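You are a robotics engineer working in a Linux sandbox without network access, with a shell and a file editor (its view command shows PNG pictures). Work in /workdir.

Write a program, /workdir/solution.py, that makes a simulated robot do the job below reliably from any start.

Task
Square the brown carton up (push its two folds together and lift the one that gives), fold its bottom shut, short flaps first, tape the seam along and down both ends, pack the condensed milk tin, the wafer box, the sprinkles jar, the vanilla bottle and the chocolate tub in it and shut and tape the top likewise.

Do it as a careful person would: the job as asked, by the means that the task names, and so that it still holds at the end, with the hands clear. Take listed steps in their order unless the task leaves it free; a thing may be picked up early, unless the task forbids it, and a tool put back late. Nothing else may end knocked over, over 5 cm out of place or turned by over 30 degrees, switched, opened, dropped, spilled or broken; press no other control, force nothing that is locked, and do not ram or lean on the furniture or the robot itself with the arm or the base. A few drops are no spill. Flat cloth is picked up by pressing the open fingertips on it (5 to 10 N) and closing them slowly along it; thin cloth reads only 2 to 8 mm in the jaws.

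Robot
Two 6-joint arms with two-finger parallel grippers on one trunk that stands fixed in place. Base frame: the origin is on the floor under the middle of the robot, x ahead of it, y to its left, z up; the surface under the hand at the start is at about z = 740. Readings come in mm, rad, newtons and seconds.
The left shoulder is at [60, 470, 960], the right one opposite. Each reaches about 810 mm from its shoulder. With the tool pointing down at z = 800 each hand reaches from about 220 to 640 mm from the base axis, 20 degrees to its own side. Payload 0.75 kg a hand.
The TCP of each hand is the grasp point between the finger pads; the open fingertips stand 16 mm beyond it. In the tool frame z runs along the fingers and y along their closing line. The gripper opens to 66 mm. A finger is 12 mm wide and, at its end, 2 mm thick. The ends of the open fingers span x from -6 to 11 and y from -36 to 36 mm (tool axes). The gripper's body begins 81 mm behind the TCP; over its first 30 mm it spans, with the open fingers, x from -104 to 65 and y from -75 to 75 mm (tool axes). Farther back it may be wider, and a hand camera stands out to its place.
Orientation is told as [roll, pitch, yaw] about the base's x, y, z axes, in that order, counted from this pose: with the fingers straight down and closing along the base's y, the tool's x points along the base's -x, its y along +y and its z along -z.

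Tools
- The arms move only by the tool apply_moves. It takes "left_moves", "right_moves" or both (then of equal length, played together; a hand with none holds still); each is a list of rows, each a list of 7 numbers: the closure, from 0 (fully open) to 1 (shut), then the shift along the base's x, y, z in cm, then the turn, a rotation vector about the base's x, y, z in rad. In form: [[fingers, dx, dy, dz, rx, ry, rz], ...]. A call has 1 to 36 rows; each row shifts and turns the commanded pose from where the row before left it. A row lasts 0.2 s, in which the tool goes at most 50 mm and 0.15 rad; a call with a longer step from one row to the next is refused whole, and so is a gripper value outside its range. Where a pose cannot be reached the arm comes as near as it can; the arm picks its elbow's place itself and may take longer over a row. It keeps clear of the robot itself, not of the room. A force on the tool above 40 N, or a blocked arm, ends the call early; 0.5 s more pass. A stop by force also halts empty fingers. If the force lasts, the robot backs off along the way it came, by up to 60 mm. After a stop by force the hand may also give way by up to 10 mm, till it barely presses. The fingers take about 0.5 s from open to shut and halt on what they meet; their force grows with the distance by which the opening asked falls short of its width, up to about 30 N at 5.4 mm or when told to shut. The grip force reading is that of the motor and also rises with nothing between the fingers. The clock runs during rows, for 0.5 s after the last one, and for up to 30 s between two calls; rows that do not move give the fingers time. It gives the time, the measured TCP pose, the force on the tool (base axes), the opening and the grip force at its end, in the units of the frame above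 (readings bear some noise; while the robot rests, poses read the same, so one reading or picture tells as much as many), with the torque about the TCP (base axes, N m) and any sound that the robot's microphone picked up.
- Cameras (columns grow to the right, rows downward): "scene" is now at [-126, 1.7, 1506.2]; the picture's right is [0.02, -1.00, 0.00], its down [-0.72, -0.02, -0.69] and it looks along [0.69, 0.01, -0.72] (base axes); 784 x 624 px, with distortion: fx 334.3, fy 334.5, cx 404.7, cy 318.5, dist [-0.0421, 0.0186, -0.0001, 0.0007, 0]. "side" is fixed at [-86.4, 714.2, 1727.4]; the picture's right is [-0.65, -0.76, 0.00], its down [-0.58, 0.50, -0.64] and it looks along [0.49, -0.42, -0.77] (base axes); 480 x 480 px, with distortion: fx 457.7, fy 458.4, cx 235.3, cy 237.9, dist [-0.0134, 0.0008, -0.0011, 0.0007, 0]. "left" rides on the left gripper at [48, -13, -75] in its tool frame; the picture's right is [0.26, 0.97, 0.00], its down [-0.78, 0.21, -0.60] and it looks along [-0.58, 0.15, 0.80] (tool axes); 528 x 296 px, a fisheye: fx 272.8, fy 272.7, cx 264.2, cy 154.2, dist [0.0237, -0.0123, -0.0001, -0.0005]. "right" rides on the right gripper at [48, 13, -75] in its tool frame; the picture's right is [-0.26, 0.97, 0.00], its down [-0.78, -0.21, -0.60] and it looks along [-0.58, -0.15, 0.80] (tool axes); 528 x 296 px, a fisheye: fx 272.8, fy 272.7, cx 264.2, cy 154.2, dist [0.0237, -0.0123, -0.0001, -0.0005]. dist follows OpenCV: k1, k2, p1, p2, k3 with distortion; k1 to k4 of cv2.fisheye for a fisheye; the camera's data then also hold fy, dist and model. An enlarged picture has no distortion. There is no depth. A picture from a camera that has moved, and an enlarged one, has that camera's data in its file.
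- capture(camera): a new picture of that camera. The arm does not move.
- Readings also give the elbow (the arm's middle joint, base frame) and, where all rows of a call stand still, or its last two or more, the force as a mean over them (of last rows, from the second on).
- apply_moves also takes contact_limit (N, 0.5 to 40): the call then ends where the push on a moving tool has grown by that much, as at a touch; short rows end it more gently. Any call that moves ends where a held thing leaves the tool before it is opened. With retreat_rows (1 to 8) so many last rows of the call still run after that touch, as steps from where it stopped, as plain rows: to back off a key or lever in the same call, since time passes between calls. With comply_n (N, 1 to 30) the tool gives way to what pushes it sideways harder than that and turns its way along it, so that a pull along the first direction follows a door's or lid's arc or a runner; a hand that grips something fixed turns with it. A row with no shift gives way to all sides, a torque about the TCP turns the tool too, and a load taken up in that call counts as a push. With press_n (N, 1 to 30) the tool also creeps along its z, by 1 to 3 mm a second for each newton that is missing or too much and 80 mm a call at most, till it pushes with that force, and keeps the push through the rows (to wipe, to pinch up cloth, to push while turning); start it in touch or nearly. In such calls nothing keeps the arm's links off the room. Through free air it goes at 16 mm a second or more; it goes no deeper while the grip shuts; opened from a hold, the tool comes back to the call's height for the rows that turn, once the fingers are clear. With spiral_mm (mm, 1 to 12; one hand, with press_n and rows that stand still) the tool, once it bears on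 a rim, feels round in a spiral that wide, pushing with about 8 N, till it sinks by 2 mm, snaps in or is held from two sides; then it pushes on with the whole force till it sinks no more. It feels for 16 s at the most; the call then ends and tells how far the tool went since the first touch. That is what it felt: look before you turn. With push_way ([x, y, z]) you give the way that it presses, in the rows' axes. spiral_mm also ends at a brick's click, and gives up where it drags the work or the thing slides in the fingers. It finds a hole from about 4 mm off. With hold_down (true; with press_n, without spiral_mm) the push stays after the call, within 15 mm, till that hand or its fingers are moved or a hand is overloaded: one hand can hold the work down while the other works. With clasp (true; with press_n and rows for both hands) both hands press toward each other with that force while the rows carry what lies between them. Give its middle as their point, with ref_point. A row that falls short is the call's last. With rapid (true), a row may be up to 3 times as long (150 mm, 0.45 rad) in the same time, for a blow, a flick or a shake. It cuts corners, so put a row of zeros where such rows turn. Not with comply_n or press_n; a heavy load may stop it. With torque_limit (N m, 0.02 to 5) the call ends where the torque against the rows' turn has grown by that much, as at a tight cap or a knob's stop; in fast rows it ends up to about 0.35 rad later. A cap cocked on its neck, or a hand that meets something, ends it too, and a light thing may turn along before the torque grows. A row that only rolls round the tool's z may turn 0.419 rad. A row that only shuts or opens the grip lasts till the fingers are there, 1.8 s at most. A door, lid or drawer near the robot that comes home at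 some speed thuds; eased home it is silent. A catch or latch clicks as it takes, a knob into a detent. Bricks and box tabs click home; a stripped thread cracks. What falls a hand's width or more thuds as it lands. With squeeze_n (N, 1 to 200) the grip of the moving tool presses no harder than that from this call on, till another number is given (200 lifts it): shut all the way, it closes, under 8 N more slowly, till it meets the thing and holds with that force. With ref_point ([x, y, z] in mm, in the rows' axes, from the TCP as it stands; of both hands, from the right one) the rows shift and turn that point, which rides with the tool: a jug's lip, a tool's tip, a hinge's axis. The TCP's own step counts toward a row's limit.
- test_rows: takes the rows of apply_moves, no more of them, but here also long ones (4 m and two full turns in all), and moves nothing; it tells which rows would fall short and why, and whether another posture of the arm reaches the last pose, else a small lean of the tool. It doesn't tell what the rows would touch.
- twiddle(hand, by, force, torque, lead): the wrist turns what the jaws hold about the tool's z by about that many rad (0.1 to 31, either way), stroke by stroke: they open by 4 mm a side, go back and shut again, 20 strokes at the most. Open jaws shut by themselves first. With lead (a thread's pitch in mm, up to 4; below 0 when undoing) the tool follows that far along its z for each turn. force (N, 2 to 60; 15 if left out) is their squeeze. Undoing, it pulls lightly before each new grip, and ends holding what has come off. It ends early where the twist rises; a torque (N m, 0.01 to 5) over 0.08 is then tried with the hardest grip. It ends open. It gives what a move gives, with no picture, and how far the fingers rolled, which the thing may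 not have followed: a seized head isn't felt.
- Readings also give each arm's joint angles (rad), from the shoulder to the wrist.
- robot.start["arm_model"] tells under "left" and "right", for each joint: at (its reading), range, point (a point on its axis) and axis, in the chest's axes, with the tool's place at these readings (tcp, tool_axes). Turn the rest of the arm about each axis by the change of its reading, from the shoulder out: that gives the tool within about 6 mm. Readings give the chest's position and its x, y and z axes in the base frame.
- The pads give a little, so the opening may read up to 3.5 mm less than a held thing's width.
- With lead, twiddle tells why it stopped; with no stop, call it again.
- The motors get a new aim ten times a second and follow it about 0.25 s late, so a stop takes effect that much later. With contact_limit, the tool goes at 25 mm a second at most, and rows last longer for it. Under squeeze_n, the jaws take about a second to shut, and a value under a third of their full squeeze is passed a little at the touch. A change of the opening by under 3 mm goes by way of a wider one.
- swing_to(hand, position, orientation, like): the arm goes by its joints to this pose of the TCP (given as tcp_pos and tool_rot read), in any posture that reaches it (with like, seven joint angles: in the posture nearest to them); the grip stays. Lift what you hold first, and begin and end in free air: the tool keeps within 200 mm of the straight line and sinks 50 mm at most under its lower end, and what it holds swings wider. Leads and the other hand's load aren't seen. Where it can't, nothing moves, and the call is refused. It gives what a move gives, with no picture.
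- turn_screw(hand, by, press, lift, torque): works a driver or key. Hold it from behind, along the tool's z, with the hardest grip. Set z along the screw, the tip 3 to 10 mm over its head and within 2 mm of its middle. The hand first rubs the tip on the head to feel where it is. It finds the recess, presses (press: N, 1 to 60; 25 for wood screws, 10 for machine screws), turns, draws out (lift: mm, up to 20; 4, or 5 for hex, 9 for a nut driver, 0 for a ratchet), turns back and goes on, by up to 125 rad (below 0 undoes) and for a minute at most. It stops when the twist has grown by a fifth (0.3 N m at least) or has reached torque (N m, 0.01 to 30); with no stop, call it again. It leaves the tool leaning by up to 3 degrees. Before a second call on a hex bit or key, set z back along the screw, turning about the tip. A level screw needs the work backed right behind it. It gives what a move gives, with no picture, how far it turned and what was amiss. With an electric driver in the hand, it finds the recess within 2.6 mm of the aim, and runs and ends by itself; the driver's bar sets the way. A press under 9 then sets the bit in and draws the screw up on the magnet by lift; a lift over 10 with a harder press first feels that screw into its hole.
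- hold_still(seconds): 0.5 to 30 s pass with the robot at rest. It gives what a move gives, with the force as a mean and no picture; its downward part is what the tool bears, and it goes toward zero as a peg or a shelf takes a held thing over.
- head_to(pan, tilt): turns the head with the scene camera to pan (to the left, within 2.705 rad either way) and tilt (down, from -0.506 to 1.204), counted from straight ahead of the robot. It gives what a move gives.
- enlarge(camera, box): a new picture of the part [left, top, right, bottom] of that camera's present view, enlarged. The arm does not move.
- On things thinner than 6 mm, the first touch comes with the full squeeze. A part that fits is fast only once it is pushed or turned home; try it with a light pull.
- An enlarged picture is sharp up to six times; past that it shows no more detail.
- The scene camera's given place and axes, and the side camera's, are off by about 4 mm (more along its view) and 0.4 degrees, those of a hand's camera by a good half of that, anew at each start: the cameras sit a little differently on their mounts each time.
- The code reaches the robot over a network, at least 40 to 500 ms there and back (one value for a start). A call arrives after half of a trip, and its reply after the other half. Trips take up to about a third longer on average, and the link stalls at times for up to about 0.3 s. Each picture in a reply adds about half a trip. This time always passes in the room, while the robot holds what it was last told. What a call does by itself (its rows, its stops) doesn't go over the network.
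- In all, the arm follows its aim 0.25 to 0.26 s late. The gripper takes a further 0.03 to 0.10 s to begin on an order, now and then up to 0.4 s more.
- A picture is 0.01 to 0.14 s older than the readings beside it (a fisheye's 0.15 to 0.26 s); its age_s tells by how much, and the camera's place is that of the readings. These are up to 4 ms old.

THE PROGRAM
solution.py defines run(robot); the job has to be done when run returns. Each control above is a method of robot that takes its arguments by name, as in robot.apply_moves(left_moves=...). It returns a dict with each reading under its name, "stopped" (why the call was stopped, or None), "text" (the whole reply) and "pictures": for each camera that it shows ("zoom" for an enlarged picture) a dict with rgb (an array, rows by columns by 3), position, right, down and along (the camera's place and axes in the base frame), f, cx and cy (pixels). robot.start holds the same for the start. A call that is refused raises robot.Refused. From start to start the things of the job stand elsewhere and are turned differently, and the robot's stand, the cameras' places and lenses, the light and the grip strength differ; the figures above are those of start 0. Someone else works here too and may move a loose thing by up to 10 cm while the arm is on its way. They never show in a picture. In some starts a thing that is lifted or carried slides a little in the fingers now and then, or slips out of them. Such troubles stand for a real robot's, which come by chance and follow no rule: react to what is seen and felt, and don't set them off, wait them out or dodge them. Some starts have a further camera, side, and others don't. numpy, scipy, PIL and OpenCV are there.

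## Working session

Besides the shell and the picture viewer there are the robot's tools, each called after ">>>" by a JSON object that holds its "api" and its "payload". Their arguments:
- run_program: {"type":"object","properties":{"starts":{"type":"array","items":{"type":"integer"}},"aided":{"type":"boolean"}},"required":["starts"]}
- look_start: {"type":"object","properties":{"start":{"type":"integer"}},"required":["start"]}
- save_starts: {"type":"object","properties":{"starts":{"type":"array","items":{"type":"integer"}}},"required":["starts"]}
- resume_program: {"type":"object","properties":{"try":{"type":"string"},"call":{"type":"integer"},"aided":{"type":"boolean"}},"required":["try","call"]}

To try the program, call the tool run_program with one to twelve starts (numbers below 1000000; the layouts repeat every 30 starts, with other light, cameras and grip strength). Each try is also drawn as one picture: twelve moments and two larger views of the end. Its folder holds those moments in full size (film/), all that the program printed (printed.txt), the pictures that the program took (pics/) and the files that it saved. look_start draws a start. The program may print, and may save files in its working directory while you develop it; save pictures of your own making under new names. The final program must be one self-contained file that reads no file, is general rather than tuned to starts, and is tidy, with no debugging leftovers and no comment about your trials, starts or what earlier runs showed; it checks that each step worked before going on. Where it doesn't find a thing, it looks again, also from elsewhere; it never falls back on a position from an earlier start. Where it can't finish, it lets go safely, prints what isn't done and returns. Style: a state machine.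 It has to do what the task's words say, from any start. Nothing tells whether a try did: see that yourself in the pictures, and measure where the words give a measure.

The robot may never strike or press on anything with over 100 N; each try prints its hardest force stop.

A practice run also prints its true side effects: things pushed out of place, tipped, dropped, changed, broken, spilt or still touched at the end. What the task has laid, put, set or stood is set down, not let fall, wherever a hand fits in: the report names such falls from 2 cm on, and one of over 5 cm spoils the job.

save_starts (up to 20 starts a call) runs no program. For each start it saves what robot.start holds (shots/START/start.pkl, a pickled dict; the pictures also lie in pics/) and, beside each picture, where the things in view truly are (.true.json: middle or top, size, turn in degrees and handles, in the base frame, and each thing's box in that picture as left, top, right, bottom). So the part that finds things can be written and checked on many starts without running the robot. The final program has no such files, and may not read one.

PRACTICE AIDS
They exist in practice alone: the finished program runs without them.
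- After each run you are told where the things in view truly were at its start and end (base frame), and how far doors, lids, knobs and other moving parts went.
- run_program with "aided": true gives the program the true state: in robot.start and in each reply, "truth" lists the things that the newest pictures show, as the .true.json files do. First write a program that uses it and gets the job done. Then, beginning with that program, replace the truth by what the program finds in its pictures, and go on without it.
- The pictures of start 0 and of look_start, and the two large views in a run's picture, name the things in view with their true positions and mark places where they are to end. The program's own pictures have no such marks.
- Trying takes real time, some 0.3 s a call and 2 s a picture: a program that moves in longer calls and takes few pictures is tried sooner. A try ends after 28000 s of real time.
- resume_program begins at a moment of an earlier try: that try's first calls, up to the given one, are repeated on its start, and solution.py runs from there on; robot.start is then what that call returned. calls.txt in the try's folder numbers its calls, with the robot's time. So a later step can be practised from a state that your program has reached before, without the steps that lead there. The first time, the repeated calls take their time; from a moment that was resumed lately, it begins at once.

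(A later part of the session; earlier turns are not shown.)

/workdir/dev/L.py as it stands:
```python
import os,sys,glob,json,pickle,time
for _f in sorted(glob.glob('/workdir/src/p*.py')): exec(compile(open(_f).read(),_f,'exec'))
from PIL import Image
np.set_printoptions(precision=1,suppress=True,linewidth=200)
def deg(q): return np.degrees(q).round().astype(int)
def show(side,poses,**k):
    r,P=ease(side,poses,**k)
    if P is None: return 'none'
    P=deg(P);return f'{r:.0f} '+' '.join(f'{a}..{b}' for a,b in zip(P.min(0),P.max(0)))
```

```bash
cd /workdir && cat src/p3z.py; cat dev/wrap.py; cat dev/mk; cat dev/dry.py
```

```text
# ---------------------------------------------------------------- the eyes

# Postures in which a hand's camera sees the table from many sides, the hand staying high above it.
OUTLOOKS = np.radians([[2, 20, 88, 52, 74, 117], [37, 33, 79, 46, 47, 95], [65, 29, 67, -9, 85, 97], [43, 26, 76, -15, 69, 36],
                       [67, -13, 125, -42, 60, -112], [77, 14, 94, -44, 74, -117], [42, 39, 53, -22, 62, -128], [20, 27, 72, -1, 82, -124]])
STRIPS = ((120, 560), (-180, 320), (-500, 80), (-740, -260))
ANYWHERE = grid(range(200, 740, 6), range(-340, 400, 6), [0])


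def corners(low, high):
    return np.array(list(itertools.product(*zip(low, high))), float)


def padded(solid, by):
    return Solid(solid.centre, solid.half + by, solid.axes, solid.radius)


class Eyes:
    """Takes pictures and finds the things in them."""

    def __init__(self, robot, arms):
        self.robot, self.arms = robot, arms
        self.mounts = {camera: np.zeros(6) for camera in ('scene', *SIDES)}
        self.scene = self.room = None

    def aim(self):
        self.robot.head_to(pan=0.0, tilt=0.9)
        self.scene = View(self.robot.capture(camera='scene')['pictures']['scene'])

    def zoom(self, points):
        """An enlarged view of the scene camera that holds some points."""
        pixels = self.scene.project(points)
        box = np.clip([pixels.min(0) - 6, pixels.max(0) + 6], 0, self.scene.size).astype(int).ravel().tolist()
        return View(self.robot.enlarge(camera='scene', box=box)['pictures']['zoom'])

    def strips(self):
        """Enlarged views that together hold the table."""
        return [self.zoom(corners((190, low, TABLE), (730, high, TABLE + 90))) for low, high in STRIPS]

    def shot(self, side):
        """A hand, its joint readings and the view of its camera."""
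        self.arms.last = self.robot.hold_still(seconds=0.5)
        return side, self.arms.joints(side) - self.arms[side].offset, View(self.robot.capture(camera=side)['pictures'][side])

    def head_sight(self, view, screens=()):
        return Sight(view.moved(self.mounts['scene']), [*screens, TRUNK[0], *map(self.arms.body, SIDES)])

    def hand_sight(self, side, reading, view, screens=()):
        p, R = forward(side, reading + self.arms[side].offset)[:2]
        fingers = hand_balls(side, self.arms.opening(side))[len(PALM) + 1:]
        view = view.moved(self.mounts[side]).carried(forward(side, reading, NOMINAL), (p, R))
        return Sight(view, [*screens, Balls(p + fingers[:, :3] @ R.T, fingers[:, 3])])

    def survey(self, shots):
        """Calibrate the arms by the hands' shots, map the room, and find the carton, the tape gun and the goods."""
        views = self.strips()
        rating, flat = find_flat_carton([self.head_sight(view) for view in views])
        if rating < 0.26:
            raise Trouble('the flat carton is not to be seen')
        u, v = (PLAN - lying_point(flat, 0, 0, 0)) @ flat.a, (PLAN - flat.centre) @ flat.c
        table = TableMap(views, PLAN + (np.interp(u, [-100, 50], [7, 12.3]) * (abs(u - 75) < 177) * (abs(v) < 131))[..., None] * Z)
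        marked = [(*shot, *marks) for shot in shots for marks in [table.landmarks(shot[2])] if marks]
        mounts, offsets, seats, miss = calibrate(self.scene, marked)
        if miss > 1.2 or min(sum(shot[0] == side for shot in marked) for side in SIDES) < 5:
            raise Trouble('the cameras do not agree on where the hands are')
        self.mounts = mounts
        for side in SIDES:
            self.arms[side].calibrate(offsets[side], seats[side])
        from_head = [self.head_sight(view) for view in views]
        sights = from_head + [self.hand_sight(*shot) for shot in shots]
        found = {name: find_good(sights, name, ANYWHERE) for name in GOODS}
        found['tape gun'] = find_gun(from_head)
        for name, (rating, _) in found.items():
            if rating < 0.13:
                raise Trouble(f'the {name} is not to be seen')
        gun, goods = found['tape gun'][1], {name: found[name][1] for name in GOODS}
        known = [padded(solid, 4) for solid in gun.solids() + [good.solid() for good in goods.values()]]
        self.room = Room(sights, Solid(flat.centre, [180, 8, 135], flat.axes), known)
        return flat, gun, goods

    def carton(self, expected, reach, corners, play, screens):
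        """The carton as it is seen, near where it is expected."""
        points = np.vstack([board_edges(expected.sheared(corner))[0][::7, 0] for corner in (min(corners), max(corners))])
        view = self.zoom(np.vstack([points + (reach + 12) * way for way in (X, -X, Y, -Y, 3 * Z)]))
        rating, carton = fit_carton([self.head_sight(view, screens)], expected, reach, corners, play)
        if rating < 0.15:
            raise Trouble('the carton is not as expected')
        return carton

    def gun(self, expected):
        view = self.zoom(expected.at(corners((-390, -110, 0), (110, 210, 30))))
        rating, gun = find_gun([self.head_sight(view)])
        if rating < 0.35:
            raise Trouble('the tape gun is not to be seen')
        return gun

    def gun_at_hand(self, gun):
        """The tape gun as the camera of the right hand sees it from above the handle."""
        sight, shape, foot = self.hand_sight(*self.shot('right')), gun_shape(), gun.at(Gun.ROLL) - Gun.HALF_WIDTH * Z
        shape = shape[sight.shows(foot + shape[:, 0] @ gun.axes.T)]
        rating, pose = climb(lambda poses, reach: sight.match(shape, poses, reach), np.r_[foot[:2], gun.yaw], 3, 0.4)
        print('   gun %.2f' % rating, pose - [*foot[:2], gun.yaw], end='')  #D
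        if rating < 0.3:
            raise Trouble('the tape gun is not where it was')
        return Gun.by_roll(pose)

    def held_gun(self):
        """How the tape gun sits in the right hand, as the scene camera and that of the left hand see it."""
        p, R = self.arms.pose('right')
        roll = p + R @ Gun.hold(52).T @ (Gun.ROLL - Gun.HANDLE)
        sights = [self.hand_sight(*self.shot('left')), self.head_sight(self.zoom(corners(roll - 130, roll + 100)))]
        rating, hold = fit_held_gun(sights, p, R)
        print('   hold', round(rating, 2), Gun.hold(52) @ hold[0] + Gun.HANDLE, round(hold[1]), end='')  #D
        if rating < 0.26:
            raise Trouble('the tape gun does not sit well in the hand')
        return hold

    def is_taped(self, carton):
        """Tells whether tape is seen all along the seam and down the near end."""
        sight = self.head_sight(self.zoom(board_edges(carton)[0][:, 0]))
        line = np.array([carton.at(a, 0, BOARD) for a in range(-92, 93, 8)] + [carton.at(-LONG / 2 - BOARD, 0, -c) for c in (10, 18, 26, 34)])
        warmth = {b: sight.view.sample(sight.tones, line + b * carton.b)[0][:, 1:].sum(1) for b in (-45, -8, 8, 45)}
        more = (warmth[-8] + warmth[8] - warmth[-45] - warmth[45]) / 2
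        print('   tape seen', '%.2f' % more[:-4].min(), (100 * more[-4:]).astype(int), sight.shows(line).mean().round(2))  #D
        return bool((more > 0.2).all())

    def again(self, sight, good):
        """A good where it was or, if it has been moved, on the table around there; None if it is not to be seen."""
        spots = good.centre * LEVEL + grid(range(-124, 125, 4), range(-124, 125, 4), [0])
        find = find_good if good.stands else find_fallen
        near = find([sight], good.name, good.centre[None] * LEVEL)
        far = find([sight], good.name, spots[(norm(spots - good.centre * LEVEL) < 9) | (self.room.bare_around(spots) > 5)])
        print('   again', good.name, '%.2f %.2f' % (near[0], far[0]), near[1].centre - good.centre, far[1].centre - good.centre, file=open('log.txt', 'a'))  #D
        stays = near[0] > max(0.15, 0.7 * far[0]) and norm(near[1].centre - good.centre) < 12
        return near[1] if stays else far[1] if far[0] > 0.22 else None

    def goods(self, goods, screens):
        """The goods as the scene camera sees them now; one that is hidden stays where it was last seen."""
        centres = np.array([good.centre for good in goods.values()])
        sight = self.head_sight(self.zoom(corners(centres.min(0) - [130, 130, 45], centres.max(0) + [130, 130, 45])), screens)
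        return {name: self.again(sight, good) or good for name, good in goods.items()}

    def at_hand(self, side, good):
        """A good as the camera of the hand above it sees it, or None."""
        return self.again(self.hand_sight(*self.shot(side)), good)

    def in_carton(self, good):
        """A good that has just been packed, as the camera of the right hand sees it, or None."""
        rating, seen = find_good([self.hand_sight(*self.shot('right'))], good.name, good.centre[None] * LEVEL, FLOOR)
        print('   packed %.2f' % rating, (seen.centre - good.centre)[:2], end='')  #D
        return seen if rating > 0.17 else None

    def anywhere(self, lost, shots, carton, others):
        """The rating and the place of a lost good, standing or lying, on the table or in the carton, by the head and by shots of the hands."""
        screens = carton.solids() + others
        sights = [self.head_sight(view, screens) for view in self.strips()] + [self.hand_sight(*shot, screens) for shot in shots]
        spots = grid(range(180, 760, 6), range(-420, 500, 6), [0])
        spots = spots[np.min([solid.distance(spots + (TABLE + 30) * Z) for solid in screens], 0) > 12]
        inside = (np.abs((spots - carton.centre) @ carton.axes)[:, :2] < [LONG / 2, SHORT / 2]).all(1) & (carton.c[2] > 0.5)
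        places = (spots[~inside & (self.room.distance(spots + (TABLE + 20) * Z) > 0)], TABLE), (spots[inside], FLOOR)
        found = [find(sights, lost, *place) for find in (find_good, find_fallen) for place in places if len(place[0]) > 1]
        print('   anywhere', *['%.2f %s' % (r, g.centre) for r, g in found])  #D
        return max(found, key=lambda choice: choice[0])


# ======== dev wrapper
import json,pickle,time,base64,traceback,io,os
from PIL import Image
np.set_printoptions(precision=1,suppress=True,linewidth=200)
TB=[];TR={};NS=[0];RESUME=None;STOP=();SNAP=();START=None;VERB=();CUR=['']
def truth(r):
    T={t['name'].replace('brown carton ',''):t for t in r.get('truth') or []};TR.update(T);return T
def true_carton(T,e):
    up=e.far_flaps>45;W=['left','right','front','back'] if up else ['left','right','back','front'];end=['top','bottom'] if up else ['bottom','top']
    names=[w+' wall' if w!='front' else 'brown carton' for w in W]+[f'{w} {x} flap' for x in end for w in W]
    fl=[T[n]['now'] if n in T else a for n,a in zip(names[4:8],e.flaps)]
    th=T['left wall']['now'] if 'left wall' in T else 180-T['back wall']['now'] if 'back wall' in T else T['right wall']['now'] if 'right wall' in T else None
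    th=e.corner if th is None else 180-th if up else th
    mk=lambda x:Carton(e.centre+x[:3],rotation(x[3:]/100)@e.axes,th,fl,e.far_flaps)
    f=least_squares(lambda x:np.concatenate([s.centre-T[n]['centre'] for s,n in zip(mk(x).solids(),names) if n in T]+[x*.01]),np.zeros(6),loss='soft_l1')
    c=mk(f.x);c.tilt=np.degrees(norm(f.x[3:5]/100));return c
def true_good(T,n):
    t=T[n];g=Good(n,t['centre'],turn(Z,t.get('yaw',0)));g.tilt=t['tilt'];return g
def true_gun(T):
    g=T['green tape gun'];return Gun(*(np.array(g['centre'])-turn(Z,g['yaw'])@[-141.5,50.5,0])[:2],g['yaw'])
def cs(c): return f"C{I(c.centre)} y{c.yaw:.0f} th{c.corner:.0f} f{I(c.flaps)}"+(f" t{c.tilt:.0f}" if getattr(c,'tilt',0)>2 else '')
def snap(J,tag,at=None,size=200):
    at=J.carton.centre if at is None else np.array(at,float)
    Image.fromarray(J.eyes.zoom(corners(at-[size,size,50],at+[size,size,120])).rgb).save(f'a{NS[0]:02d}_{tag}.jpg',quality=90);NS[0]+=1
class _P(pickle.Pickler):
    def persistent_id(s,o):
        if o is s.robot: return 'robot'
        if isinstance(o,type) and globals().get(o.__name__) is o and o.__module__==Job.__module__: return o.__name__
class _U(pickle.Unpickler):
    def persistent_load(s,n): return s.robot if n=='robot' else globals()[n]
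def dump(o,robot,f):
    with open(f,'wb') as h: p=_P(h,2);p.robot=robot;p.dump(o)
def undump(b,robot):
    u=_U(io.BytesIO(b));u.robot=robot;return u.load()
GA=[np.zeros(3),0.];FIX=False;NL=[0]
Room.__getstate__=lambda s:dict(height=s.height.astype(np.float16),elbow_room=s.elbow_room.astype(np.float16))
def _rs(s,d):
    s.height,s.elbow_room=d['height'].astype(float),d['elbow_room'].astype(float);s.field=s.CELL*(ndimage.distance_transform_edt(s.CELL*np.arange(70)>=s.height[...,None]).astype(np.float32)-.5)
Room.__setstate__=_rs
def mine(p): return turn(Z,GA[1])@p+GA[0]
def I(v): return '['+' '.join(str(int(round(x))) for x in v)+']'
_sv=Eyes.survey
def _survey(E,shots):
    r=_sv(E,shots)
    if all(n in TR for n in GOODS):
        P=[(true_good(TR,n).centre,g.centre) for n,g in r[2].items()]+[(true_gun(TR).at(Gun.ROLL),r[1].at(Gun.ROLL))]*3*('green tape gun' in TR)
        x=least_squares(lambda x:np.concatenate([(turn(Z,x[2])@a-b)[:2]+x[:2] for a,b in P]+[[x[2]]]),np.zeros(3),loss='cauchy').x;GA[:]=x*LEVEL,x[2]
        print('   survey miss',I([norm(mine(a)-b) for a,b in P[:6]]))
    return r
Eyes.survey=_survey
_fc=fit_carton
def fit_carton(S,e,reach,corners,play):
    r,c=_fc(S,e,reach,corners,play);T=truth(CUR[1].arms.last);t=None
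    if 'brown carton' in T or 'back wall' in T:
        t0=true_carton(T,c);t=Carton(c.centre,c.axes,t0.corner,t0.flaps,e.far_flaps).moved([*mine(t0.centre)[:2],t0.yaw+GA[1]])
        if e.c[2]<.5: t.centre[2]=Carton.lying(0,0,0,t.corner).centre[2]
        d=np.r_[c.pose-t.pose,c.corner-t.corner];df=(c.flaps-t.flaps)*(np.array(play)>0);df[:2]*=t.flaps[2]<30;bad=norm(d[:2])>5 or abs(d[2])>3 or abs(d[3])>4 or abs(df).max()>9 or r<.15
        if bad or CUR[0] in VERB: print(f'   look{NL[0]}',f'{r:.2f}',I(d),I(df),'!'*int(bad))
    dump(([(s.view,s.screens) for s in S],e,reach,list(corners),play,t,t and t0,CUR[0]),None if 0 else CUR[1].arms.robot,f'look{NL[0]:02d}.pkl');NL[0]+=1
    return (1,t) if t and bad and FIX else (r,c)
def log(*a): print(*a,file=open('log.txt','a'))
_hs=Eyes.hand_sight
def _hs2(E,side,*a):
    s=_hs(E,side,*a)
    if CUR[0] not in('survey','search'):
        J=CUR[1];dump((s.view,s.screens,side,E.arms.pose(side),E.arms.opening(side),dict(TR),CUR[0],J.carton,J.gun,J.goods,J.packed,J.carried,GA,sys._getframe(2).f_code.co_name),E.robot,f'hand{NH[0]:02d}.pkl');NH[0]+=1
    return s
Eyes.hand_sight=_hs2;NH=[0];import sys
_ah=Eyes.at_hand
def _at(E,side,g,*a):
    s=_ah(E,side,g,*a);T=truth(E.arms.last)
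    if g.name in TR and (not s or norm(s.centre-mine(TR[g.name]['centre']))>3): print('   at_hand',NH[0]-1,s and I(s.centre-mine(TR[g.name]['centre'])),I(g.centre-mine(TR[g.name]['centre'])))
    return s
Eyes.at_hand=_at
def things(J,T):
    o=[];A=J.arms
    for n in GOODS:
        g={**J.goods,**J.packed}.get(n)
        if n in T and g:
            c=mine(T[n]['centre']);side=[s for s in SIDES if A[s].held]
            if J.carried and J.carried[0].name==n and side:
                p,R=A.pose(side[0]);o.append(f"{n.split()[-1]}@{I((c-p)@R+J.carried[1].point@J.carried[1].axes)}t{T[n]['tilt']:.0f}")
            elif norm(c-g.centre)>4 or T[n]['tilt']>4: o.append(f"{n.split()[-1]}{I(c-g.centre)}t{T[n]['tilt']:.0f}")
    g=T.get('green tape gun')
    if g and J.gun:
        if A['right'].held and not J.carried:
            p,R=A.pose('right');o.append('gun@'+I(Gun.hold(52)@((mine(g['centre'])-p)@R)+Gun.HANDLE-[-141.5,50.5,0]))
        elif norm(mine(g['centre'])-J.gun.at([-141.5,50.5,0]))>6: o.append('gun'+I(mine(g['centre'])-J.gun.at([-141.5,50.5,0]))+f"t{g['tilt']:.0f}")
    return o
_play=Arms.play
def _lp(A,frames,*a,**k):
    try: _play(A,frames,*a,**k)
    finally:
        T=truth(A.last);J=CUR[1]
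        if J.carton:
            s=cs(true_carton(T,J.carton)) if T and CUR[0] not in('make_room',) else ''
            log(f"{A.last['clock']:.0f}",CUR[0],*[f"{x[0]}:e{I(A.pose(x)[0]-A.goal(x)[0])} o{A.opening(x):.0f}" for x in frames[0]],s,*things(J,T),*[l[l.index('heard')+6:][:40] for l in A.last['text'].split('\n') if 'heard' in l and 'rip' not in l])
Arms.play=_lp
def run(robot):
    if RESUME:
        import zlib
        J,name,se,GA[:]=undump(zlib.decompress(base64.b64decode(RESUME)),robot);SEAT.update(se);J.arms.last=robot.start;state=getattr(J,START or name)
    else: J=Job(robot);state=J.survey
    CUR[1:]=[J];truth(robot.start);n=0;seen={};bad=0
    try:
        while state:
            name=CUR[0]=state.__name__;last=J.arms.last;t=last['clock'];seen[name]=seen.get(name,0)+1
            J.arms.last=None;dump((J,name,SEAT,GA),robot,f'm{n:02d}_{name}_{t:.1f}.pkl');J.arms.last=last
            if (name in STOP and n) or seen[name]>(18 if name=='pack' else 9 if name in('make_room','slide','spread') else 5): break
            t0=time.process_time()
            try: state=state()
            except Trouble as e:
                bad+=1
                TB.append(str(e))
                if bad>7 or TB.count(str(e))>2: raise
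                print('   TROUBLE',name,str(e)[:100],*things(J,truth(J.arms.last)));snap(J,'trouble');state=J.recover
            T=truth(J.arms.last)
            print(n,name,f"t{J.arms.last['clock']:.0f}",cs(true_carton(T,J.carton)) if T and name not in('make_room','take_gun','pack') else '',*things(J,T));n+=1
            if name in SNAP: snap(J,name)
    except Exception:
        print('FAIL',CUR[0],traceback.format_exc()[-330:]);snap(J,'fail')
    print(' '*2500)

_an=Eyes.anywhere;NG=[0]
def _an2(E,name,shots,carton,others):
    v=E.strips();sc=carton.solids()+others
    dump(([(s.view,s.screens) for s in [E.head_sight(x,sc) for x in v]+[E.hand_sight(*x,sc) for x in shots]],name,carton,others,dict(TR),GA),E.robot,f'any{NG[0]:02d}.pkl');NG[0]+=1
    return _an(E,name,shots,carton,others)
Eyes.anywhere=_an2
#!/usr/bin/env python3
# mk "python settings" [run markindex]
import sys,glob,base64,zlib,os
s=''.join(open(f).read() for f in sorted(glob.glob('/workdir/src/p*.py')))+open('/workdir/dev/wrap.py').read()
for a in sys.argv[1].split('@'): s+='\n'+(open('/workdir/dev/'+a).read() if a.endswith('.py') else a)+'\n'
if len(sys.argv)>2:
    a=sys.argv[2].split('_');r=glob.glob(f'/workdir/runs/{int(a[0]):03d}_'+(f'start{a[1]}' if a[1:] else '*'))[0];f=glob.glob(f'{r}/m{int(sys.argv[3]):02d}_*.pkl')[0];t=float(f[:-4].split('_')[-1])
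    s+=f'\nRESUME={base64.b64encode(zlib.compress(open(f,"rb").read()))!r}\n'
    L=[l.split() for l in open(r+'/calls.txt')]
    print(os.path.basename(r),os.path.basename(f),min(L,key=lambda l:abs(float(l[1])-t))[:3])
open('/workdir/solution.py','w').write(s)
exec(open('/workdir/dev/S.py').read())
GIVE*=0;DRAG*=0;DRAG_BY_LOAD*=0
class Dry:
    class Refused(Exception):pass
    def __init__(s):
        s.q={k:postures(k,REST[k]+50,TOOL_DOWN)[0] for k in SIDES};s.o={k:66 for k in SIDES};s.t=0;s.start=s.read()
    def read(s):
        d=dict(stopped=None,text='',clock=s.t)
        for k in SIDES:
            p,R=forward(k,s.q[k])[:2];d.update({k+'_joint angles':np.insert(s.q[k],2,0),k+'_tcp_pos':p,k+'_tool_rot':Rotation.from_matrix(R@TOOL_DOWN).as_euler('xyz'),k+'_opening':s.o[k]})
        return d
    def swing_to(s,hand,position,orientation,like): s.q[hand]=np.delete(like,2);return s.read()
M={};W={}
def play(A,frames,rest=0,**o):
    r=A.robot;r.t+=.2*(len(frames)+rest)+.8
    for f in frames:
        for k,(q,g) in f.items():
            M['jump']=min(M.get('jump',0),-np.degrees(np.abs(q-r.q[k]).max()));r.q[k]=A[k].q=q;A[k].grip=g;r.o[k]=66*(1-g)
            if g==1:
                p=forward(k,q)[0]
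                for x in J.goods.values():
                    if norm(x.centre-p)<40: A[k].w=x.kind.width
                if J.gun and norm(J.gun.at(Gun.HANDLE)-p)<9: A[k].w=22
                r.o[k]=getattr(A[k],'w',0) or 2.5*(NAME=='stand')
            else: A[k].w=0
        b={k:body(k,r.q[k],r.o[k],A[k].held) for k in SIDES}
        v=dict(hands=b['left'].clearance([b['right']]),trunk=min(x.clearance(TRUNK) for x in b.values()),lim=min(np.degrees(margin(q)) for q in r.q.values()))
        if J.goods and NAME not in('pack','make_room'): v['goods']=min(x.clearance([g.solid() for g in J.goods.values()]) for x in b.values())
        if J.carton: v['room']=min(x.clearance([J.eyes.room]) for x in b.values())
        if sys._getframe(1).f_code.co_name=='move': v['sing']=min(np.degrees(abs(r.q[k][4])) for k in f)
        for k in v:
            if v[k]<M.get(k,999): M[k]=v[k];W[k]=f"{sys._getframe(2).f_lineno}:{[id(x) for x in frames].index(id(f))}/{len(frames)}"
    A.last=r.read();A.heard='rip'
    if NAME=='square' and 'push' in open('/workdir/src/p5.py').readlines()[sys._getframe(2).f_lineno-1]: A.last['right_joint angles'][0]-=.06
Arms.play=play;Eyes.held_gun=lambda s:HOLD or J.hold;HOLD=None;Eyes.is_taped=lambda *a:True;Eyes.in_carton=lambda s,g:g
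def dry(start,verb):
    global J,NAME
    def sv(s,shots): s.room=pickle.load(open(f'/workdir/v/room{start}.pkl','rb'));f=pickle.load(open(f'/workdir/v/f{start}.pkl','rb'));return f[0].moved(f[0].pose) if hasattr(f[0],'pose') else Carton(f[0].centre,f[0].axes,f[0].corner),f[1],{n:Good(n,g.centre,g.axes) for n,g in f[2].items()}
    Eyes.survey=sv;Eyes.aim=Eyes.shot=lambda *a:0;Eyes.carton=lambda s,e,*a:e.folded({2:90,3:90}) if NAME in('put_gun_back','hold_long_flaps') else e;Eyes.goods=Eyes.gun_at_hand=Eyes.gun=lambda s,g,*a:g;Eyes.at_hand=lambda s,a,g:g
    J=Job(Dry());state=J.survey;out=[];T0=time.time()
    globals()['print']=lambda *a,**k:out.append(f'{a[1][0]}-{a[2].split()[-1]}{a[3]}') if 'take' in a[0] else 0
    try:
      for _ in range(46):
        if not state: break
        NAME=state.__name__;M.clear();t0=time.time();state=state()
        w=[f'{k}{v:.0f}'+f'@{W.get(k)}'*verb for k,v in M.items() if (v<(12 if k!='jump' else -20) if verb else k in('room','goods','trunk','hands') and v<2 and 'gun' not in NAME or k=='sing' and v<12 or k=='lim' and v<2.5)]
        if w or verb: out.append(NAME+(f' t{J.arms.robot.t:.0f} cpu{time.time()-t0:.0f} '*verb)+'('+' '.join(w)+')'+'\n'*verb)
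        if NAME=='flip': out.append('|')
    except Trouble as e: out.append(f'FAIL {NAME} {e}')
    del globals()['print'];print(start,*out,f't{J.arms.robot.t:.0f} cpu{time.time()-T0:.0f}',flush=True)
if __name__=='__main__':
    for s in sys.argv[1:]: dry(int(s),len(sys.argv)==2)
```

```bash
cd /workdir && cat src/p3b.py; cat dev/S.py
```

```text
# ---------------------------------------------------------------- finding things

def lines(ends, spacing):
    """Points along straight lines, and their directions."""
    found = []
    for a, b in np.array(ends, float):
        n = max(int(norm(b - a) / spacing), 1)
        found += [(a + (k + 0.5) / n * (b - a), unit(b - a)) for k in range(n)]
    return np.array(found)


def arc(centre, radius, span=180, spacing=7):
    """Points along a level circle, so far to both sides of the x axis, and their directions."""
    n = int(np.radians(2 * span) * radius / spacing)
    angles = (np.arange(n) + 0.5) / n * 2 * span - span
    return np.stack([centre + radius * heading(angles), heading(angles + 90)], 1)


def ring(points):
    return list(zip(points, np.roll(points, 1, 0)))


def drum(centre, radius, half, eye):
    """The edges that an eye sees of a cylinder along the z axis."""
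    ray = eye - centre
    span, R = np.degrees(np.arccos(min(radius / norm(ray * LEVEL), 0.9))), turn(Z, bearing(ray))
    rims = [arc(s * half * Z, radius, 180 if s * ray[2] > half else span, 4) for s in (1, -1)]
    sides = lines([(radius * heading(s * span) - half * Z, radius * heading(s * span) + half * Z) for s in (1, -1)], 4)
    return np.vstack(rims + [sides]) @ R.T + [centre, 0 * Z]


class Sight:
    """A view prepared for finding things: its colours, its edges, and what may stand in the way."""

    def __init__(self, view, screens):
        self.view, self.screens = view, screens
        logs = np.log(blur(view.rgb.astype(np.float32), 1.3 if view.angles is None else 0.8) + 10)
        light, red, yellow = logs.mean(-1), logs[..., 0] - logs[..., 1], logs[..., 1] - logs[..., 2]
        wooden = (red > 0.05) & (red < 0.4) & (yellow > 0.15) & (yellow < 0.55)
        wooden |= not wooden.any()
        self.tones, self.warmth = np.dstack([light - np.median(light[wooden]), red, yellow]), np.percentile((red + yellow)[wooden], 80)
        features = np.dstack([light, 3 * (red - 0.6 * yellow), yellow]) * np.float32(60)
        dx, dy = (cv2.Sobel(features, -1, *order, scale=1 / 8) for order in ((1, 0), (0, 1)))
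        xx, yy, xy = (dx * dx).sum(-1), (dy * dy).sum(-1), (dx * dy).sum(-1)
        energy = xx + yy + 1e-6
        crest = (energy / cv2.dilate(energy, np.ones((3, 3), np.uint8))) ** 2
        self.edges = np.dstack([yy - xx, -2 * xy]) * (crest / (energy + 2.5 * np.median(energy) + 0.1))[..., None]
        self.blurred, self.masks = {}, {}

    def shows(self, P, more=()):
        pixels = self.view.project(P)
        seen = ((pixels > 2) & (pixels < self.view.size - 3)).all(-1)
        for screen in (*more, *self.screens):
            seen[seen] = ~screen.hides(self.view.place, P[seen])
        return seen

    def colour(self, name):
        """Which pixels have a colour; None stands for any."""
        if name not in self.masks:
            self.masks = {name: np.float32(self.colours()[name] if name else np.ones(self.view.size[::-1]))}
        return self.masks[name]

    def colours(self):
        light, red, yellow = np.moveaxis(self.tones, -1, 0)
        glaring = self.view.rgb[..., 0] > 243
        return {'silver': (light > -0.5) & (abs(red - 0.01) < 0.1) & (abs(yellow - 0.05) < 0.15),
                'black': (light < (-0.35 if self.view.angles is None else 0.4)) & (abs(red - 0.02) < 0.13) & (abs(yellow - 0.03) < 0.17),
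                'blue': (red < -0.15) & (yellow < -0.08),
                'green': (red < -0.15) & (yellow > 0.1),
                'lime': (light > -0.5) & (red < 0.04) & (yellow > 0.2),
                'wood': (light > -0.8) & (red < 0.45) & (yellow > 0.12) & (yellow < 0.58)
                & ((red > 0.05 + 0.25 * yellow) & (red + yellow > 0.52 * self.warmth) | glaring),
                'pink': (red > 0.22) & (yellow < 0.03),
                'yellow': (light > -0.35) & (yellow - red > 0.33) & (red > -0.08)}

    def agreement(self, pixels, ways, sigma):
        """How well the picture's edges, blurred over so many pixels, run along given directions at given pixels."""
        level = int(np.clip(np.round(2 * np.log2(sigma)), 0, 7))
        if level not in self.blurred:
            self.blurred[level] = np.int16(blur(self.edges, 2 ** (level / 2)) * np.float32(1000 * np.hypot(1, 2 ** (level / 2))))
        field, (u, v) = self.view.read(self.blurred[level], pixels) / 1000, np.moveaxis(unit(ways + 1e-9), -1, 0)
        return np.clip(field[..., 0] * (u * u - v * v) + field[..., 1] * 2 * u * v, -0.2, 1.1)

    def match(self, shape, poses, reach):
        """How well the edges of a shape, which may be off by a reach, are seen at each of some poses (x, y, yaw) on the table."""
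        places = poses * LEVEL + TABLE * Z
        return self.match_in_space(shape, places, turn(Z, poses[:, 2]), reach * self.view.scale(places.mean(0) + shape[:, 0].mean(0)))

    def match_in_space(self, shape, places, axes, sigma):
        if len(places) > 500:
            return np.concatenate([self.match_in_space(shape, places[k:k + 500], axes[k:k + 500], sigma) for k in range(0, len(places), 500)])
        R = np.swapaxes(axes, 1, 2)
        P = places[:, None] + shape[:, 0] @ R
        pixels = self.view.project(P)
        ways = self.view.project(P + shape[:, 1] @ R) - pixels
        weights = norm(ways) + 1e-6
        return (self.agreement(pixels, ways, sigma) * weights).sum(1) / weights.sum(1)


def grid(*axes):
    return np.stack(np.meshgrid(*axes, indexing='ij'), -1).reshape(-1, len(axes)).astype(float)


def climb(rate, pose, step, twist):
    """The best pose nearby and its rating, sought in ever finer steps; twist is the turn that goes with a shift of 1 mm."""
    steps = grid(range(-2, 3), range(-2, 3), range(-2, 3) if twist else [0]) * [1, 1, twist]
    while True:
        ratings = rate(pose + step * steps, step)
        pose, step = pose + step * steps[ratings.argmax()], step / 2
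        if step < 0.3:
            return ratings.max(), pose


def peaks(poses, ratings, number, apart):
    """The best poses that lie apart from each other."""
    found, ratings = [], ratings.copy()
    while len(found) < number and ratings.max() > 0:
        found.append(poses[ratings.argmax()])
        ratings[norm((poses - found[-1]) * LEVEL) < apart] = 0
    return found


def tinted(sights, colour, points, poses):
    """For poses of a thing: the share of some of its points that are seen in a colour, and how much of them each sight shows."""
    P = (poses * LEVEL + TABLE * Z)[:, None] + points @ np.swapaxes(turn(Z, poses[:, 2]), 1, 2)
    seen = np.array([sight.shows(P[:, 0]) for sight in sights]) * [[1.0 + (sight.view.angles is None)] for sight in sights]
    shares = [sight.view.sample(sight.colour(colour), P)[0].mean(1) for sight in sights]
    return (shares * seen).sum(0) / (seen.sum(0) + 0.3), seen


def good_shape(kind):
    """The edges of a good; a round one faces the camera with its x axis."""
    top, (lid, thick) = kind.height * Z, kind.lid
    if not kind.radius:
        feet = np.array([[1, 1, 0], [1, -1, 0], [-1, -1, 0], [-1, 1, 0]]) * [*kind.half, 0]
        return np.vstack([lines(ring(feet + top), 6), lines(list(zip(feet, feet + top)), 16)])
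    shoulder = top - (thick + 2.5 * (kind.radius - lid)) * Z
    sides = [(s * lid * Y + top, s * lid * Y + top - thick * Z) for s in (1, -1)] + [(s * kind.radius * Y, s * kind.radius * Y + shoulder) for s in (1, -1)]
    return np.vstack([arc(top, lid, spacing=4), arc(top - thick * Z, lid, 70), arc(0 * Z, kind.radius, 60, 12), lines(sides, 10)])


def find_upright(sights, kind, spots):
    """The best rating and pose of a standing thing among some spots of the table."""
    shape, star = good_shape(kind), np.vstack([0 * X, heading(np.arange(0, 360, 60))])
    top, beside = kind.height * Z + 0.7 * kind.lid[0] * star, kind.height * Z + (kind.lid[0] + 16) * star
    best = 0.0, 0 * Z
    for spot in peaks(spots, tinted(sights, kind.colour, top, spots)[0] - 0.8 * tinted(sights, kind.colour, beside, spots)[0] - 0.1, 8, 18):
        seen = tinted(sights, kind.colour, top, spot[None])[1][:, 0]

        def rate(poses, reach):
            total = 0
            for sight, weight in zip(sights, seen):
                if weight:
                    facing = np.column_stack([poses[:, :2], bearing((sight.view.place - poses).T)])
                    total += weight * sight.match(shape, facing if kind.radius else poses, reach)
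            return total / seen.sum()

        span = np.arange(-12, 13, 2 if kind.radius else 3)
        poses = spot + grid(span, span, [0] if kind.radius else range(0, 180, 9))
        ratings = rate(poses, 1.3 if kind.radius else 2.5) * tinted(sights, kind.colour, top, poses)[0]
        rating, pose = climb(rate, poses[ratings.argmax()], 1.3, 0 if kind.radius else 2)
        rating *= tinted(sights, kind.colour, top, pose[None])[0][0]
        if rating > best[0]:
            best = rating, pose
    return best


def find_good(sights, name, spots, floor=TABLE):
    """The best rating and place of a standing good. At a single spot its edges alone count, as its lid may glare."""
    kind = GOODS[name]
    rating, pose = find_upright(sights, kind._replace(height=kind.height + floor - TABLE, colour=kind.colour if len(spots) > 1 else None), spots)
    return rating, Good.standing(name, *pose, floor)


def find_fallen(sights, name, spots, floor=TABLE):
    """The best rating and place of a good that lies on its side."""
    kind, found = GOODS[name], []
    if not kind.radius:
        for (wide, high), roll in ((kind.half, 90), (kind.half[::-1], 0)):
            rating, pose = find_upright(sights, kind._replace(half=(kind.height / 2, wide), height=2 * high + floor - TABLE, lid=(wide, 0)), spots)
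            found.append((rating, Good(name, [*pose[:2], floor + high], turn(Z, pose[2]) @ turn(Y, 90) @ turn(Z, roll))))
        return max(found, key=lambda choice: choice[0])
    (lid, thick), top, middle = kind.lid, kind.height / 2, (kind.radius + floor - TABLE) * Z
    neck = thick + 2.5 * (kind.radius - lid)
    marks = middle + (top - thick / 2) * X + lid * np.array([lean(Y, 180 + angle) for angle in (-25, 0, 25)])

    def rate(poses, reach):
        share, seen = tinted(sights, kind.colour, marks, poses)
        axes, total = turn(Z, poses[:, 2].mean()) @ turn(Y, 90), 0
        for sight, weight in zip(sights, seen):
            eye = (sight.view.place - poses.mean(0) * LEVEL - TABLE * Z - middle) @ axes
            shape = np.vstack([drum(-neck / 2 * Z, kind.radius, top - neck / 2, eye), drum((top - thick / 2) * Z, lid, thick / 2, eye)])
            if weight.any():
                total = total + weight * sight.match(shape[::2] @ turn(Y, -90) + [middle, 0 * Z], poses, reach)
        return (0.6 + 0.4 * share) * total / (seen.sum(0) + 0.3)

    rounds = [spots + yaw * Z for yaw in range(0, 360, 12)]
    for pose in peaks(np.vstack(rounds), np.concatenate([rate(poses, 3) for poses in rounds]) + 1, 6, 6):
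        found += [climb(rate, pose + yaw * Z, 2, 2) for yaw in (0, 180)]
    rating, pose = max(found, key=lambda choice: choice[0])
    return rating, Good(name, [*pose[:2], floor + kind.radius], turn(Z, pose[2]) @ turn(Y, 90))


def find_marked(sights, colour, marks, shape, yaws):
    """The best rating and pose of a thing whose origin and some more marks show in a colour."""
    spots, best = grid(range(220, 720, 6), range(-700, 200, 6), [0]), (0.0, None)
    for spot in peaks(spots, tinted(sights, colour, marks, spots)[0] - 0.25, 90, 30):
        sight = max(sights, key=lambda sight: sight.shows(spot + TABLE * Z + 150 * heading(np.arange(0, 360, 10))).sum())
        poses = spot + grid(range(-15, 16, 5), range(-15, 16, 5), yaws)
        found = climb(lambda poses, reach: sight.match(shape, poses, reach), poses[sight.match(shape, poses, 4).argmax()], 2.5, 0.4)
        best = max(best, found, key=lambda choice: choice[0])
    return best


def gun_shape():
    """The edges of the lying tape gun, counted from the middle of its roll."""
    hub, tail = 54 * Z, [((-295, 25, z), (-295, 43, z)) for z in (15, 44)]
    handle = np.array([((-288, y, z), (-172, y, z)) for y, z in ((24, 44), (45, 17))] + tail) - Gun.ROLL
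    return np.vstack([arc(hub, Gun.ROLL_RADIUS), arc(hub, 38), arc(56 * Z - Gun.ROLL, 12, spacing=4), lines(handle, 7)])


def find_gun(sights):
    rating, pose = find_marked(sights, 'green', 54 * Z + 26 * heading(np.arange(0, 360, 45)), gun_shape(), range(-60, 61, 3))
    return rating, rating and Gun.by_roll(pose)


def fit_held_gun(sights, p, R):
    """How the gun sits in the hand that stands at a pose: the rating, and the roller's place in tool axes with the angle of the hold."""
    def poses(slips):
        axes = R @ Gun.hold(48).T @ Rotation.from_rotvec(slips[:, 3:] / [70, 190, 190]).as_matrix()
        return p + np.einsum('nij,nj->ni', axes, slips[:, :3] - Gun.HANDLE), axes

    def rate(slips, reach):
        (places, axes), total = poses(slips), 0
        for sight in sights:
            eye = (sight.view.place - places.mean(0)) @ axes.mean(0)
            for shape in (drum(0 * Z, 12.5, 25, eye), drum(Gun.ROLL, Gun.ROLL_RADIUS, 24.5, eye)):
                total += sight.match_in_space(shape, places, axes, reach * sight.view.scale(places.mean(0))) / (2 * len(sights))
        return total

    slips = grid(range(-20, 21, 4), [0], [0], [0], range(-60, 61, 4), range(-28, 29, 4))
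    steps = grid(*[(-1, 0, 1)] * 6)
    steps[:, 4:] += steps[:, [2, 1]] * [1, -1]
    for reach in (4, 3, 3, 2, 2, 1, 1, 0.5):
        ratings = rate(slips, reach)
        best = slips[ratings.argmax()]
        slips = best + 0.7 * reach * steps
    place = poses(best[None])[0]
    return ratings.max(), ((place[0] - p) @ R, 48 + np.degrees(best[4] / 190))


def find_flat_carton(sights):
    """Finds the flat carton by the avocado printed on it and by its outline."""
    logo = 85 * X
    outer = [[-102, -130, 7], [50, -130, 12], [251, -130, 12], [251, 130, 12], [50, 130, 12], [-102, 130, 7]]
    shape = lines(ring(outer - logo) + [([50, 58 * s, 12] - logo, [50, 130 * s, 12] - logo) for s in (1, -1)], 10)
    rating, pose = find_marked(sights, 'lime', 12 * Z + 13 * heading(np.arange(0, 360, 45)), shape, range(-150, -29, 2))
    return rating, rating and Carton.lying(*(pose + turn(Z, pose[2]) @ (SHORT / 2 * X - logo))[:2], pose[2])


def board_edges(carton):
    """Points along the edges of all boards of a carton, their directions, and the number of each one's board."""
    square = np.array([[1, 1, 1], [-1, 1, 1], [-1, -1, 1], [1, -1, 1]]) * [9, 5, 1]
    local = lines(ring(square) + ring(square * [1, 1, -1]), 1) / [[9, 5, 1], [1, 1, 1]]
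    boards = carton.solids()
    edges = [np.stack([board.centre + local[:, 0] * board.half @ board.axes.T, local[:, 1] @ board.axes.T], 1) for board in boards]
    return np.vstack(edges), np.repeat(range(len(boards)), len(local)), boards


def fit_carton(sights, carton, reach, corners, play):
    """The rating and the carton that suits the pictures best: within a reach, with one of some corners, each flap within its play."""
    def shapes(carton, boards):
        edges, numbers, solids = board_edges(carton)
        edges = edges[np.isin(numbers, boards)]
        local = (edges - [carton.centre * LEVEL + TABLE * Z, 0 * Z]) @ turn(Z, carton.yaw)
        return [local[sight.shows(edges[:, 0], solids)] for sight in sights]

    def rate(found, poses, reach):
        return sum((len(shape) * (sight.match(shape, poses, reach) - 0.08) for sight, shape in zip(sights, found) if len(shape)), np.zeros(len(poses)))

    def shifted(carton, boards, reach):
        found, step = shapes(carton, boards), min(reach / 2, 4) if reach < 50 else 6
        span = np.arange(-reach, reach + 1, step)
        poses = carton.pose + grid(span, span, span[abs(span) < 8 * step] / 2)
        rating, pose = climb(lambda poses, reach: rate(found, poses, reach), poses[rate([shape[::3] for shape in found], poses, step).argmax()], step / 2, 0.5)
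        return rating, carton.moved(pose)

    def bent(carton, k, angles, reach):
        choices = [carton.folded({k: angle}) for angle in angles]
        return max(choices, key=lambda one: rate(shapes(one, [4 + k]), one.pose[None], reach)[0] - 0.05 * abs(one.flaps[k] - carton.flaps[k]))

    sure = [k for k in range(12) if not 4 <= k < 8 or play[k - 4] < 12]
    carton = max((shifted(carton.sheared(corner), sure, reach) for corner in corners), key=lambda choice: choice[0])[1]
    for k in np.flatnonzero(play):
        carton = bent(carton, k, carton.flaps[k] + np.arange(-play[k], play[k] + 1, 2.5), 1.5)
    corners = [corner for corner in carton.corner + np.arange(-3, 3.1, 1.5) if min(corners) <= corner <= max(corners)]
    rating, carton = max((shifted(carton.sheared(corner), range(12), 3) for corner in corners), key=lambda choice: choice[0])
    return 0.08 + rating / max(sum(map(len, shapes(carton, range(12)))), 1), carton


def large(mask, area):
    """The parts of a mask that are larger than an area."""
    labels = ndimage.label(mask, np.ones((3, 3)))[0]
    return mask & (np.bincount(labels.ravel()) > area)[labels]


class Room:
    """How high everything else on the table stands. Space is free where a camera sees the bare table through it.

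    What stands at the back, where no camera looks from behind, is taken to be tall and to lean back like a leaflet."""

    CELL, LOW = 6.0, np.array([190.0, -720.0, TABLE + 3])

    def __init__(self, sights, flat, known):
        cells = np.moveaxis(np.indices((99, 214, 21)), 0, -1) * self.CELL + self.LOW
        bare, covered = np.zeros((2, *cells.shape[:3]), np.float32)
        for sight in sights:
            sight.blurred.clear()
            votes = self.votes(sight, flat, known)
            votes = np.array([sight.view.sample(votes, row)[0] for row in cells])
            bare += votes[..., 0]
            covered += votes[..., 1]
        vacant = np.min([solid.distance(cells[..., 3, :]) for solid in known], 0) < 8
        footprint = ndimage.binary_fill_holes(ndimage.binary_closing((covered[..., 1] > 0.5 + 1.5 * bare[..., 1]) & ~vacant, iterations=2))
        footprint = large(ndimage.binary_opening(footprint & ~vacant, iterations=2), 40)
        taken = (bare < 0.5 + 0.1 * covered) & (covered > 0.5)
        standing = np.logical_and.accumulate(taken | (cells[..., 2] < TABLE + 36), -1) & footprint[..., None]
        overhang = taken & (covered > 3.5) & (ndimage.binary_dilation(footprint, iterations=2) & ~vacant)[..., None]
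        self.height = self.CELL * ((standing | overhang) * np.arange(1, 22)).max(-1)
        self.height[footprint & np.roll(footprint, 5, 0) & (cells[..., 0, 0] > 660)] = 330
        labels = ndimage.label(footprint)[0]
        behind = footprint & ~np.isin(labels, labels[:55])
        self.height = np.where(ndimage.binary_dilation(behind, iterations=2), np.minimum(2.1 * self.CELL * np.cumsum(behind, 0), 330), self.height)
        edge = np.flatnonzero(np.r_[True, (bare[1:17, :, 0] < 0.5).mean(1) > 0.4])[-1] + 1
        footprint[:edge], self.height[:edge + 3] = True, 0
        self.elbow_room = self.CELL * (ndimage.distance_transform_edt(~footprint) - 0.5)
        self.field = self.CELL * (ndimage.distance_transform_edt(self.CELL * np.arange(70) >= self.height[..., None]).astype(np.float32) - 0.5)

    @staticmethod
    def votes(sight, flat, known):
        """For each pixel: whether it shows the bare table, and whether it shows something unknown."""
        def full(mask):
            return cv2.resize(mask.astype(np.uint8), light.shape[::-1], interpolation=cv2.INTER_NEAREST) > 0

        view, light = sight.view, np.ascontiguousarray(sight.tones[..., 0])
        ground = view.on_level(2 * np.indices(view.size // 2).T + 0.5, TABLE)
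        rough = cv2.morphologyEx(light, cv2.MORPH_GRADIENT, np.ones((5, 5), np.uint8)) > 0.13
        bare = large((sight.colour('wood') > 0) & ~ndimage.binary_dilation(rough, iterations=2), 60) | full(flat.hides(view.place, ground))
        counts = full(sight.shows(ground, known))
        if view.angles is not None:
            counts &= ~ndimage.binary_dilation(light < -1.0, iterations=6)
        return np.dstack([counts & bare, counts & ~bare & full(ground[..., 0] > 225)]).astype(np.float32)

    def distance(self, P):
        return ndimage.map_coordinates(self.field, np.moveaxis((P - self.LOW) / self.CELL, -1, 0), order=1, mode='nearest')

    def bare_around(self, P):
        """How far around some points the table is bare."""
        return ndimage.map_coordinates(self.elbow_room, ((np.atleast_2d(P) - self.LOW) / self.CELL).T[:2], order=1)

    def solids(self):
        return [self]
exec(open('/workdir/dev/L.py').read())
exec(open('/workdir/dev/wrap.py').read().split('_sv=Eyes')[0])
def mv(d):
    v=View.__new__(View);v.__dict__.update(d);return v
SS=(1,2,4,8,9,13,15,18,19,21,23,29)
def load(s):
    D=pickle.load(open(f'/workdir/runs/064_start{s}/survey.pkl','rb'))
    D['native']=mv(D['native']);D['scene']=[mv(d) for d in D['scene']];D['wrist']=[(a,q,mv(d)) for a,q,d in D['wrist']];return D
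def sheet(ims,cols,f='/workdir/v/a.jpg',w=None):
    ims=[np.asarray(i) for i in ims];ims=[np.dstack([i]*3) if i.ndim==2 else i for i in ims];ims=[np.clip(i,0,255).astype(np.uint8) for i in ims]
    if w: ims=[cv2.resize(i,(w,int(i.shape[0]*w/i.shape[1])),interpolation=cv2.INTER_AREA) for i in ims]
    H,W=max(i.shape[0] for i in ims),max(i.shape[1] for i in ims);R=(len(ims)+cols-1)//cols;o=np.zeros((R*H,cols*W,3),np.uint8)
    for k,i in enumerate(ims): o[k//cols*H:k//cols*H+i.shape[0],k%cols*W:k%cols*W+i.shape[1]]=i
    Image.fromarray(o).save(f,quality=90)
def loadc(s):
    D=load(s);m,o,se,sh=pickle.load(open(f'/workdir/v/cal{s}.pkl','rb'))
    R=D['native'].axes;SEAT.update(se)
    D['scene']=[v.carried((D['native'].place,R),(D['native'].moved(m['scene']).place,D['native'].moved(m['scene']).axes)) for v in D['scene']]
    D['wrist']=[(a,q+o[a],v.moved(m[a]).carried(forward(a,q,NOMINAL),forward(a,q+o[a]))) for a,q,v in D['wrist']]
    return D
def sights(D):
    rest=[body(s,postures(s,REST[s],TOOL_DOWN)[0]) for s in SIDES]
    return [Sight(v,rest+TRUNK[:1]) for v in D['scene']],[Sight(v,[fingers(a,q,66)]) for a,q,v in D['wrist']]
def fingers(side,q,opening):
    p,R=forward(side,q)[:2];l=hand_balls(side,opening)[len(PALM)+1:];return Balls(p+l[:,:3]@R.T,l[:,3])
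def dots(v,P,im=None,k=2,col=(0,255,0)):
    im=cv2.resize(v.rgb,None,fx=k,fy=k,interpolation=cv2.INTER_CUBIC) if im is None else im
    for p in (v.project(P)+.5)*k-.5: cv2.circle(im,tuple(np.clip(p,-99,9999).round().astype(int).tolist()),1,col,-1)
    return im
def cdots(S,c,im=None,k=2,col=(0,0,255)):
    e,_,b=board_edges(c);return dots(S.view,e[S.shows(e[:,0],b),0],im,k,col)

def rdir(a):
    a=str(a).split('_');return glob.glob(f'/workdir/runs/{int(a[0]):03d}_'+(f'start{a[1]}' if a[1:] else '*'))[0]
def mark(r,k):
    J,name,se,GA[:]=undump(open(sorted(glob.glob(rdir(r)+'/m[0-9]*.pkl'))[k],'rb').read(),None);SEAT.update(se);return J
def looks(r): return [undump(open(f,'rb').read(),None) for f in sorted(glob.glob(rdir(r)+'/look*.pkl'))]
def hands(r):
    K='view screens side pose opening T state carton gun goods packed carried GA fn'.split()
    return [dict(zip(K,undump(open(f,'rb').read(),None)),f=f) for f in sorted(glob.glob(rdir(r)+'/hand*.pkl'))]
def pic(f):
    d=json.load(open(f.rsplit('.',1)[0]+'.json'));d['rgb']=np.array(Image.open(f).convert('RGB'));return View(d)
def strips(d):
    fs=sorted(glob.glob(d+'/pics/*zoom*.[pj][np]g'))[:4];SEAT.update(dict.fromkeys(SIDES,NOMINAL))
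    rest=[body(s,postures(s,REST[s],TOOL_DOWN)[0]) for s in SIDES]
    return [Sight(pic(f),rest+TRUNK[:1]) for f in fs] if len(fs)==4 else None
```

```bash
cd /workdir && (python3 dev/dry.py 13 | grep -n -E "pack|FAIL|make_room" & python3 dev/dry.py 23 | grep -n -E "pack|FAIL|make_room" ; wait)
```

```text
2: r-jar0 make_room t75 cpu1 ()
3: r-box30 make_room t95 cpu0 (lim7@553:2/3)
4: l-tin0 make_room t116 cpu1 (lim3@546:7/11)
5: l-bottle0 make_room t139 cpu1 (lim5@49:18/19 room9@524:0/2)
6: make_room t142 cpu0 ()
26: r-bottle10 pack t421 cpu1 ()
27: l-tin0 pack t444 cpu1 (trunk10@558:0/1 lim10@517:5/6)
28: r-tin5 pack t474 cpu0 ()
29: r-jar15 pack t497 cpu4 (trunk5@518:0/1)
30: l-tub22 pack t522 cpu5 (lim5@518:0/1 room6@517:5/6)
31: r-tub0 pack t551 cpu0 ()
32: r-box30 FAIL pack the right arm finds no free way t565 cpu19
2: l-bottle0 make_room t75 cpu1 (lim11@558:0/1)
3: make_room t78 cpu0 ()
23: l-tin0 pack t347 cpu1 ()
24: r-tin10 pack t374 cpu0 (lim9@517:5/6)
25: l-box40 pack t396 cpu3 (lim7@518:0/1)
26: r-box10 pack t423 cpu0 (lim6@49:1/10)
27: FAIL pack no hand can get at the goods t426 cpu30
```

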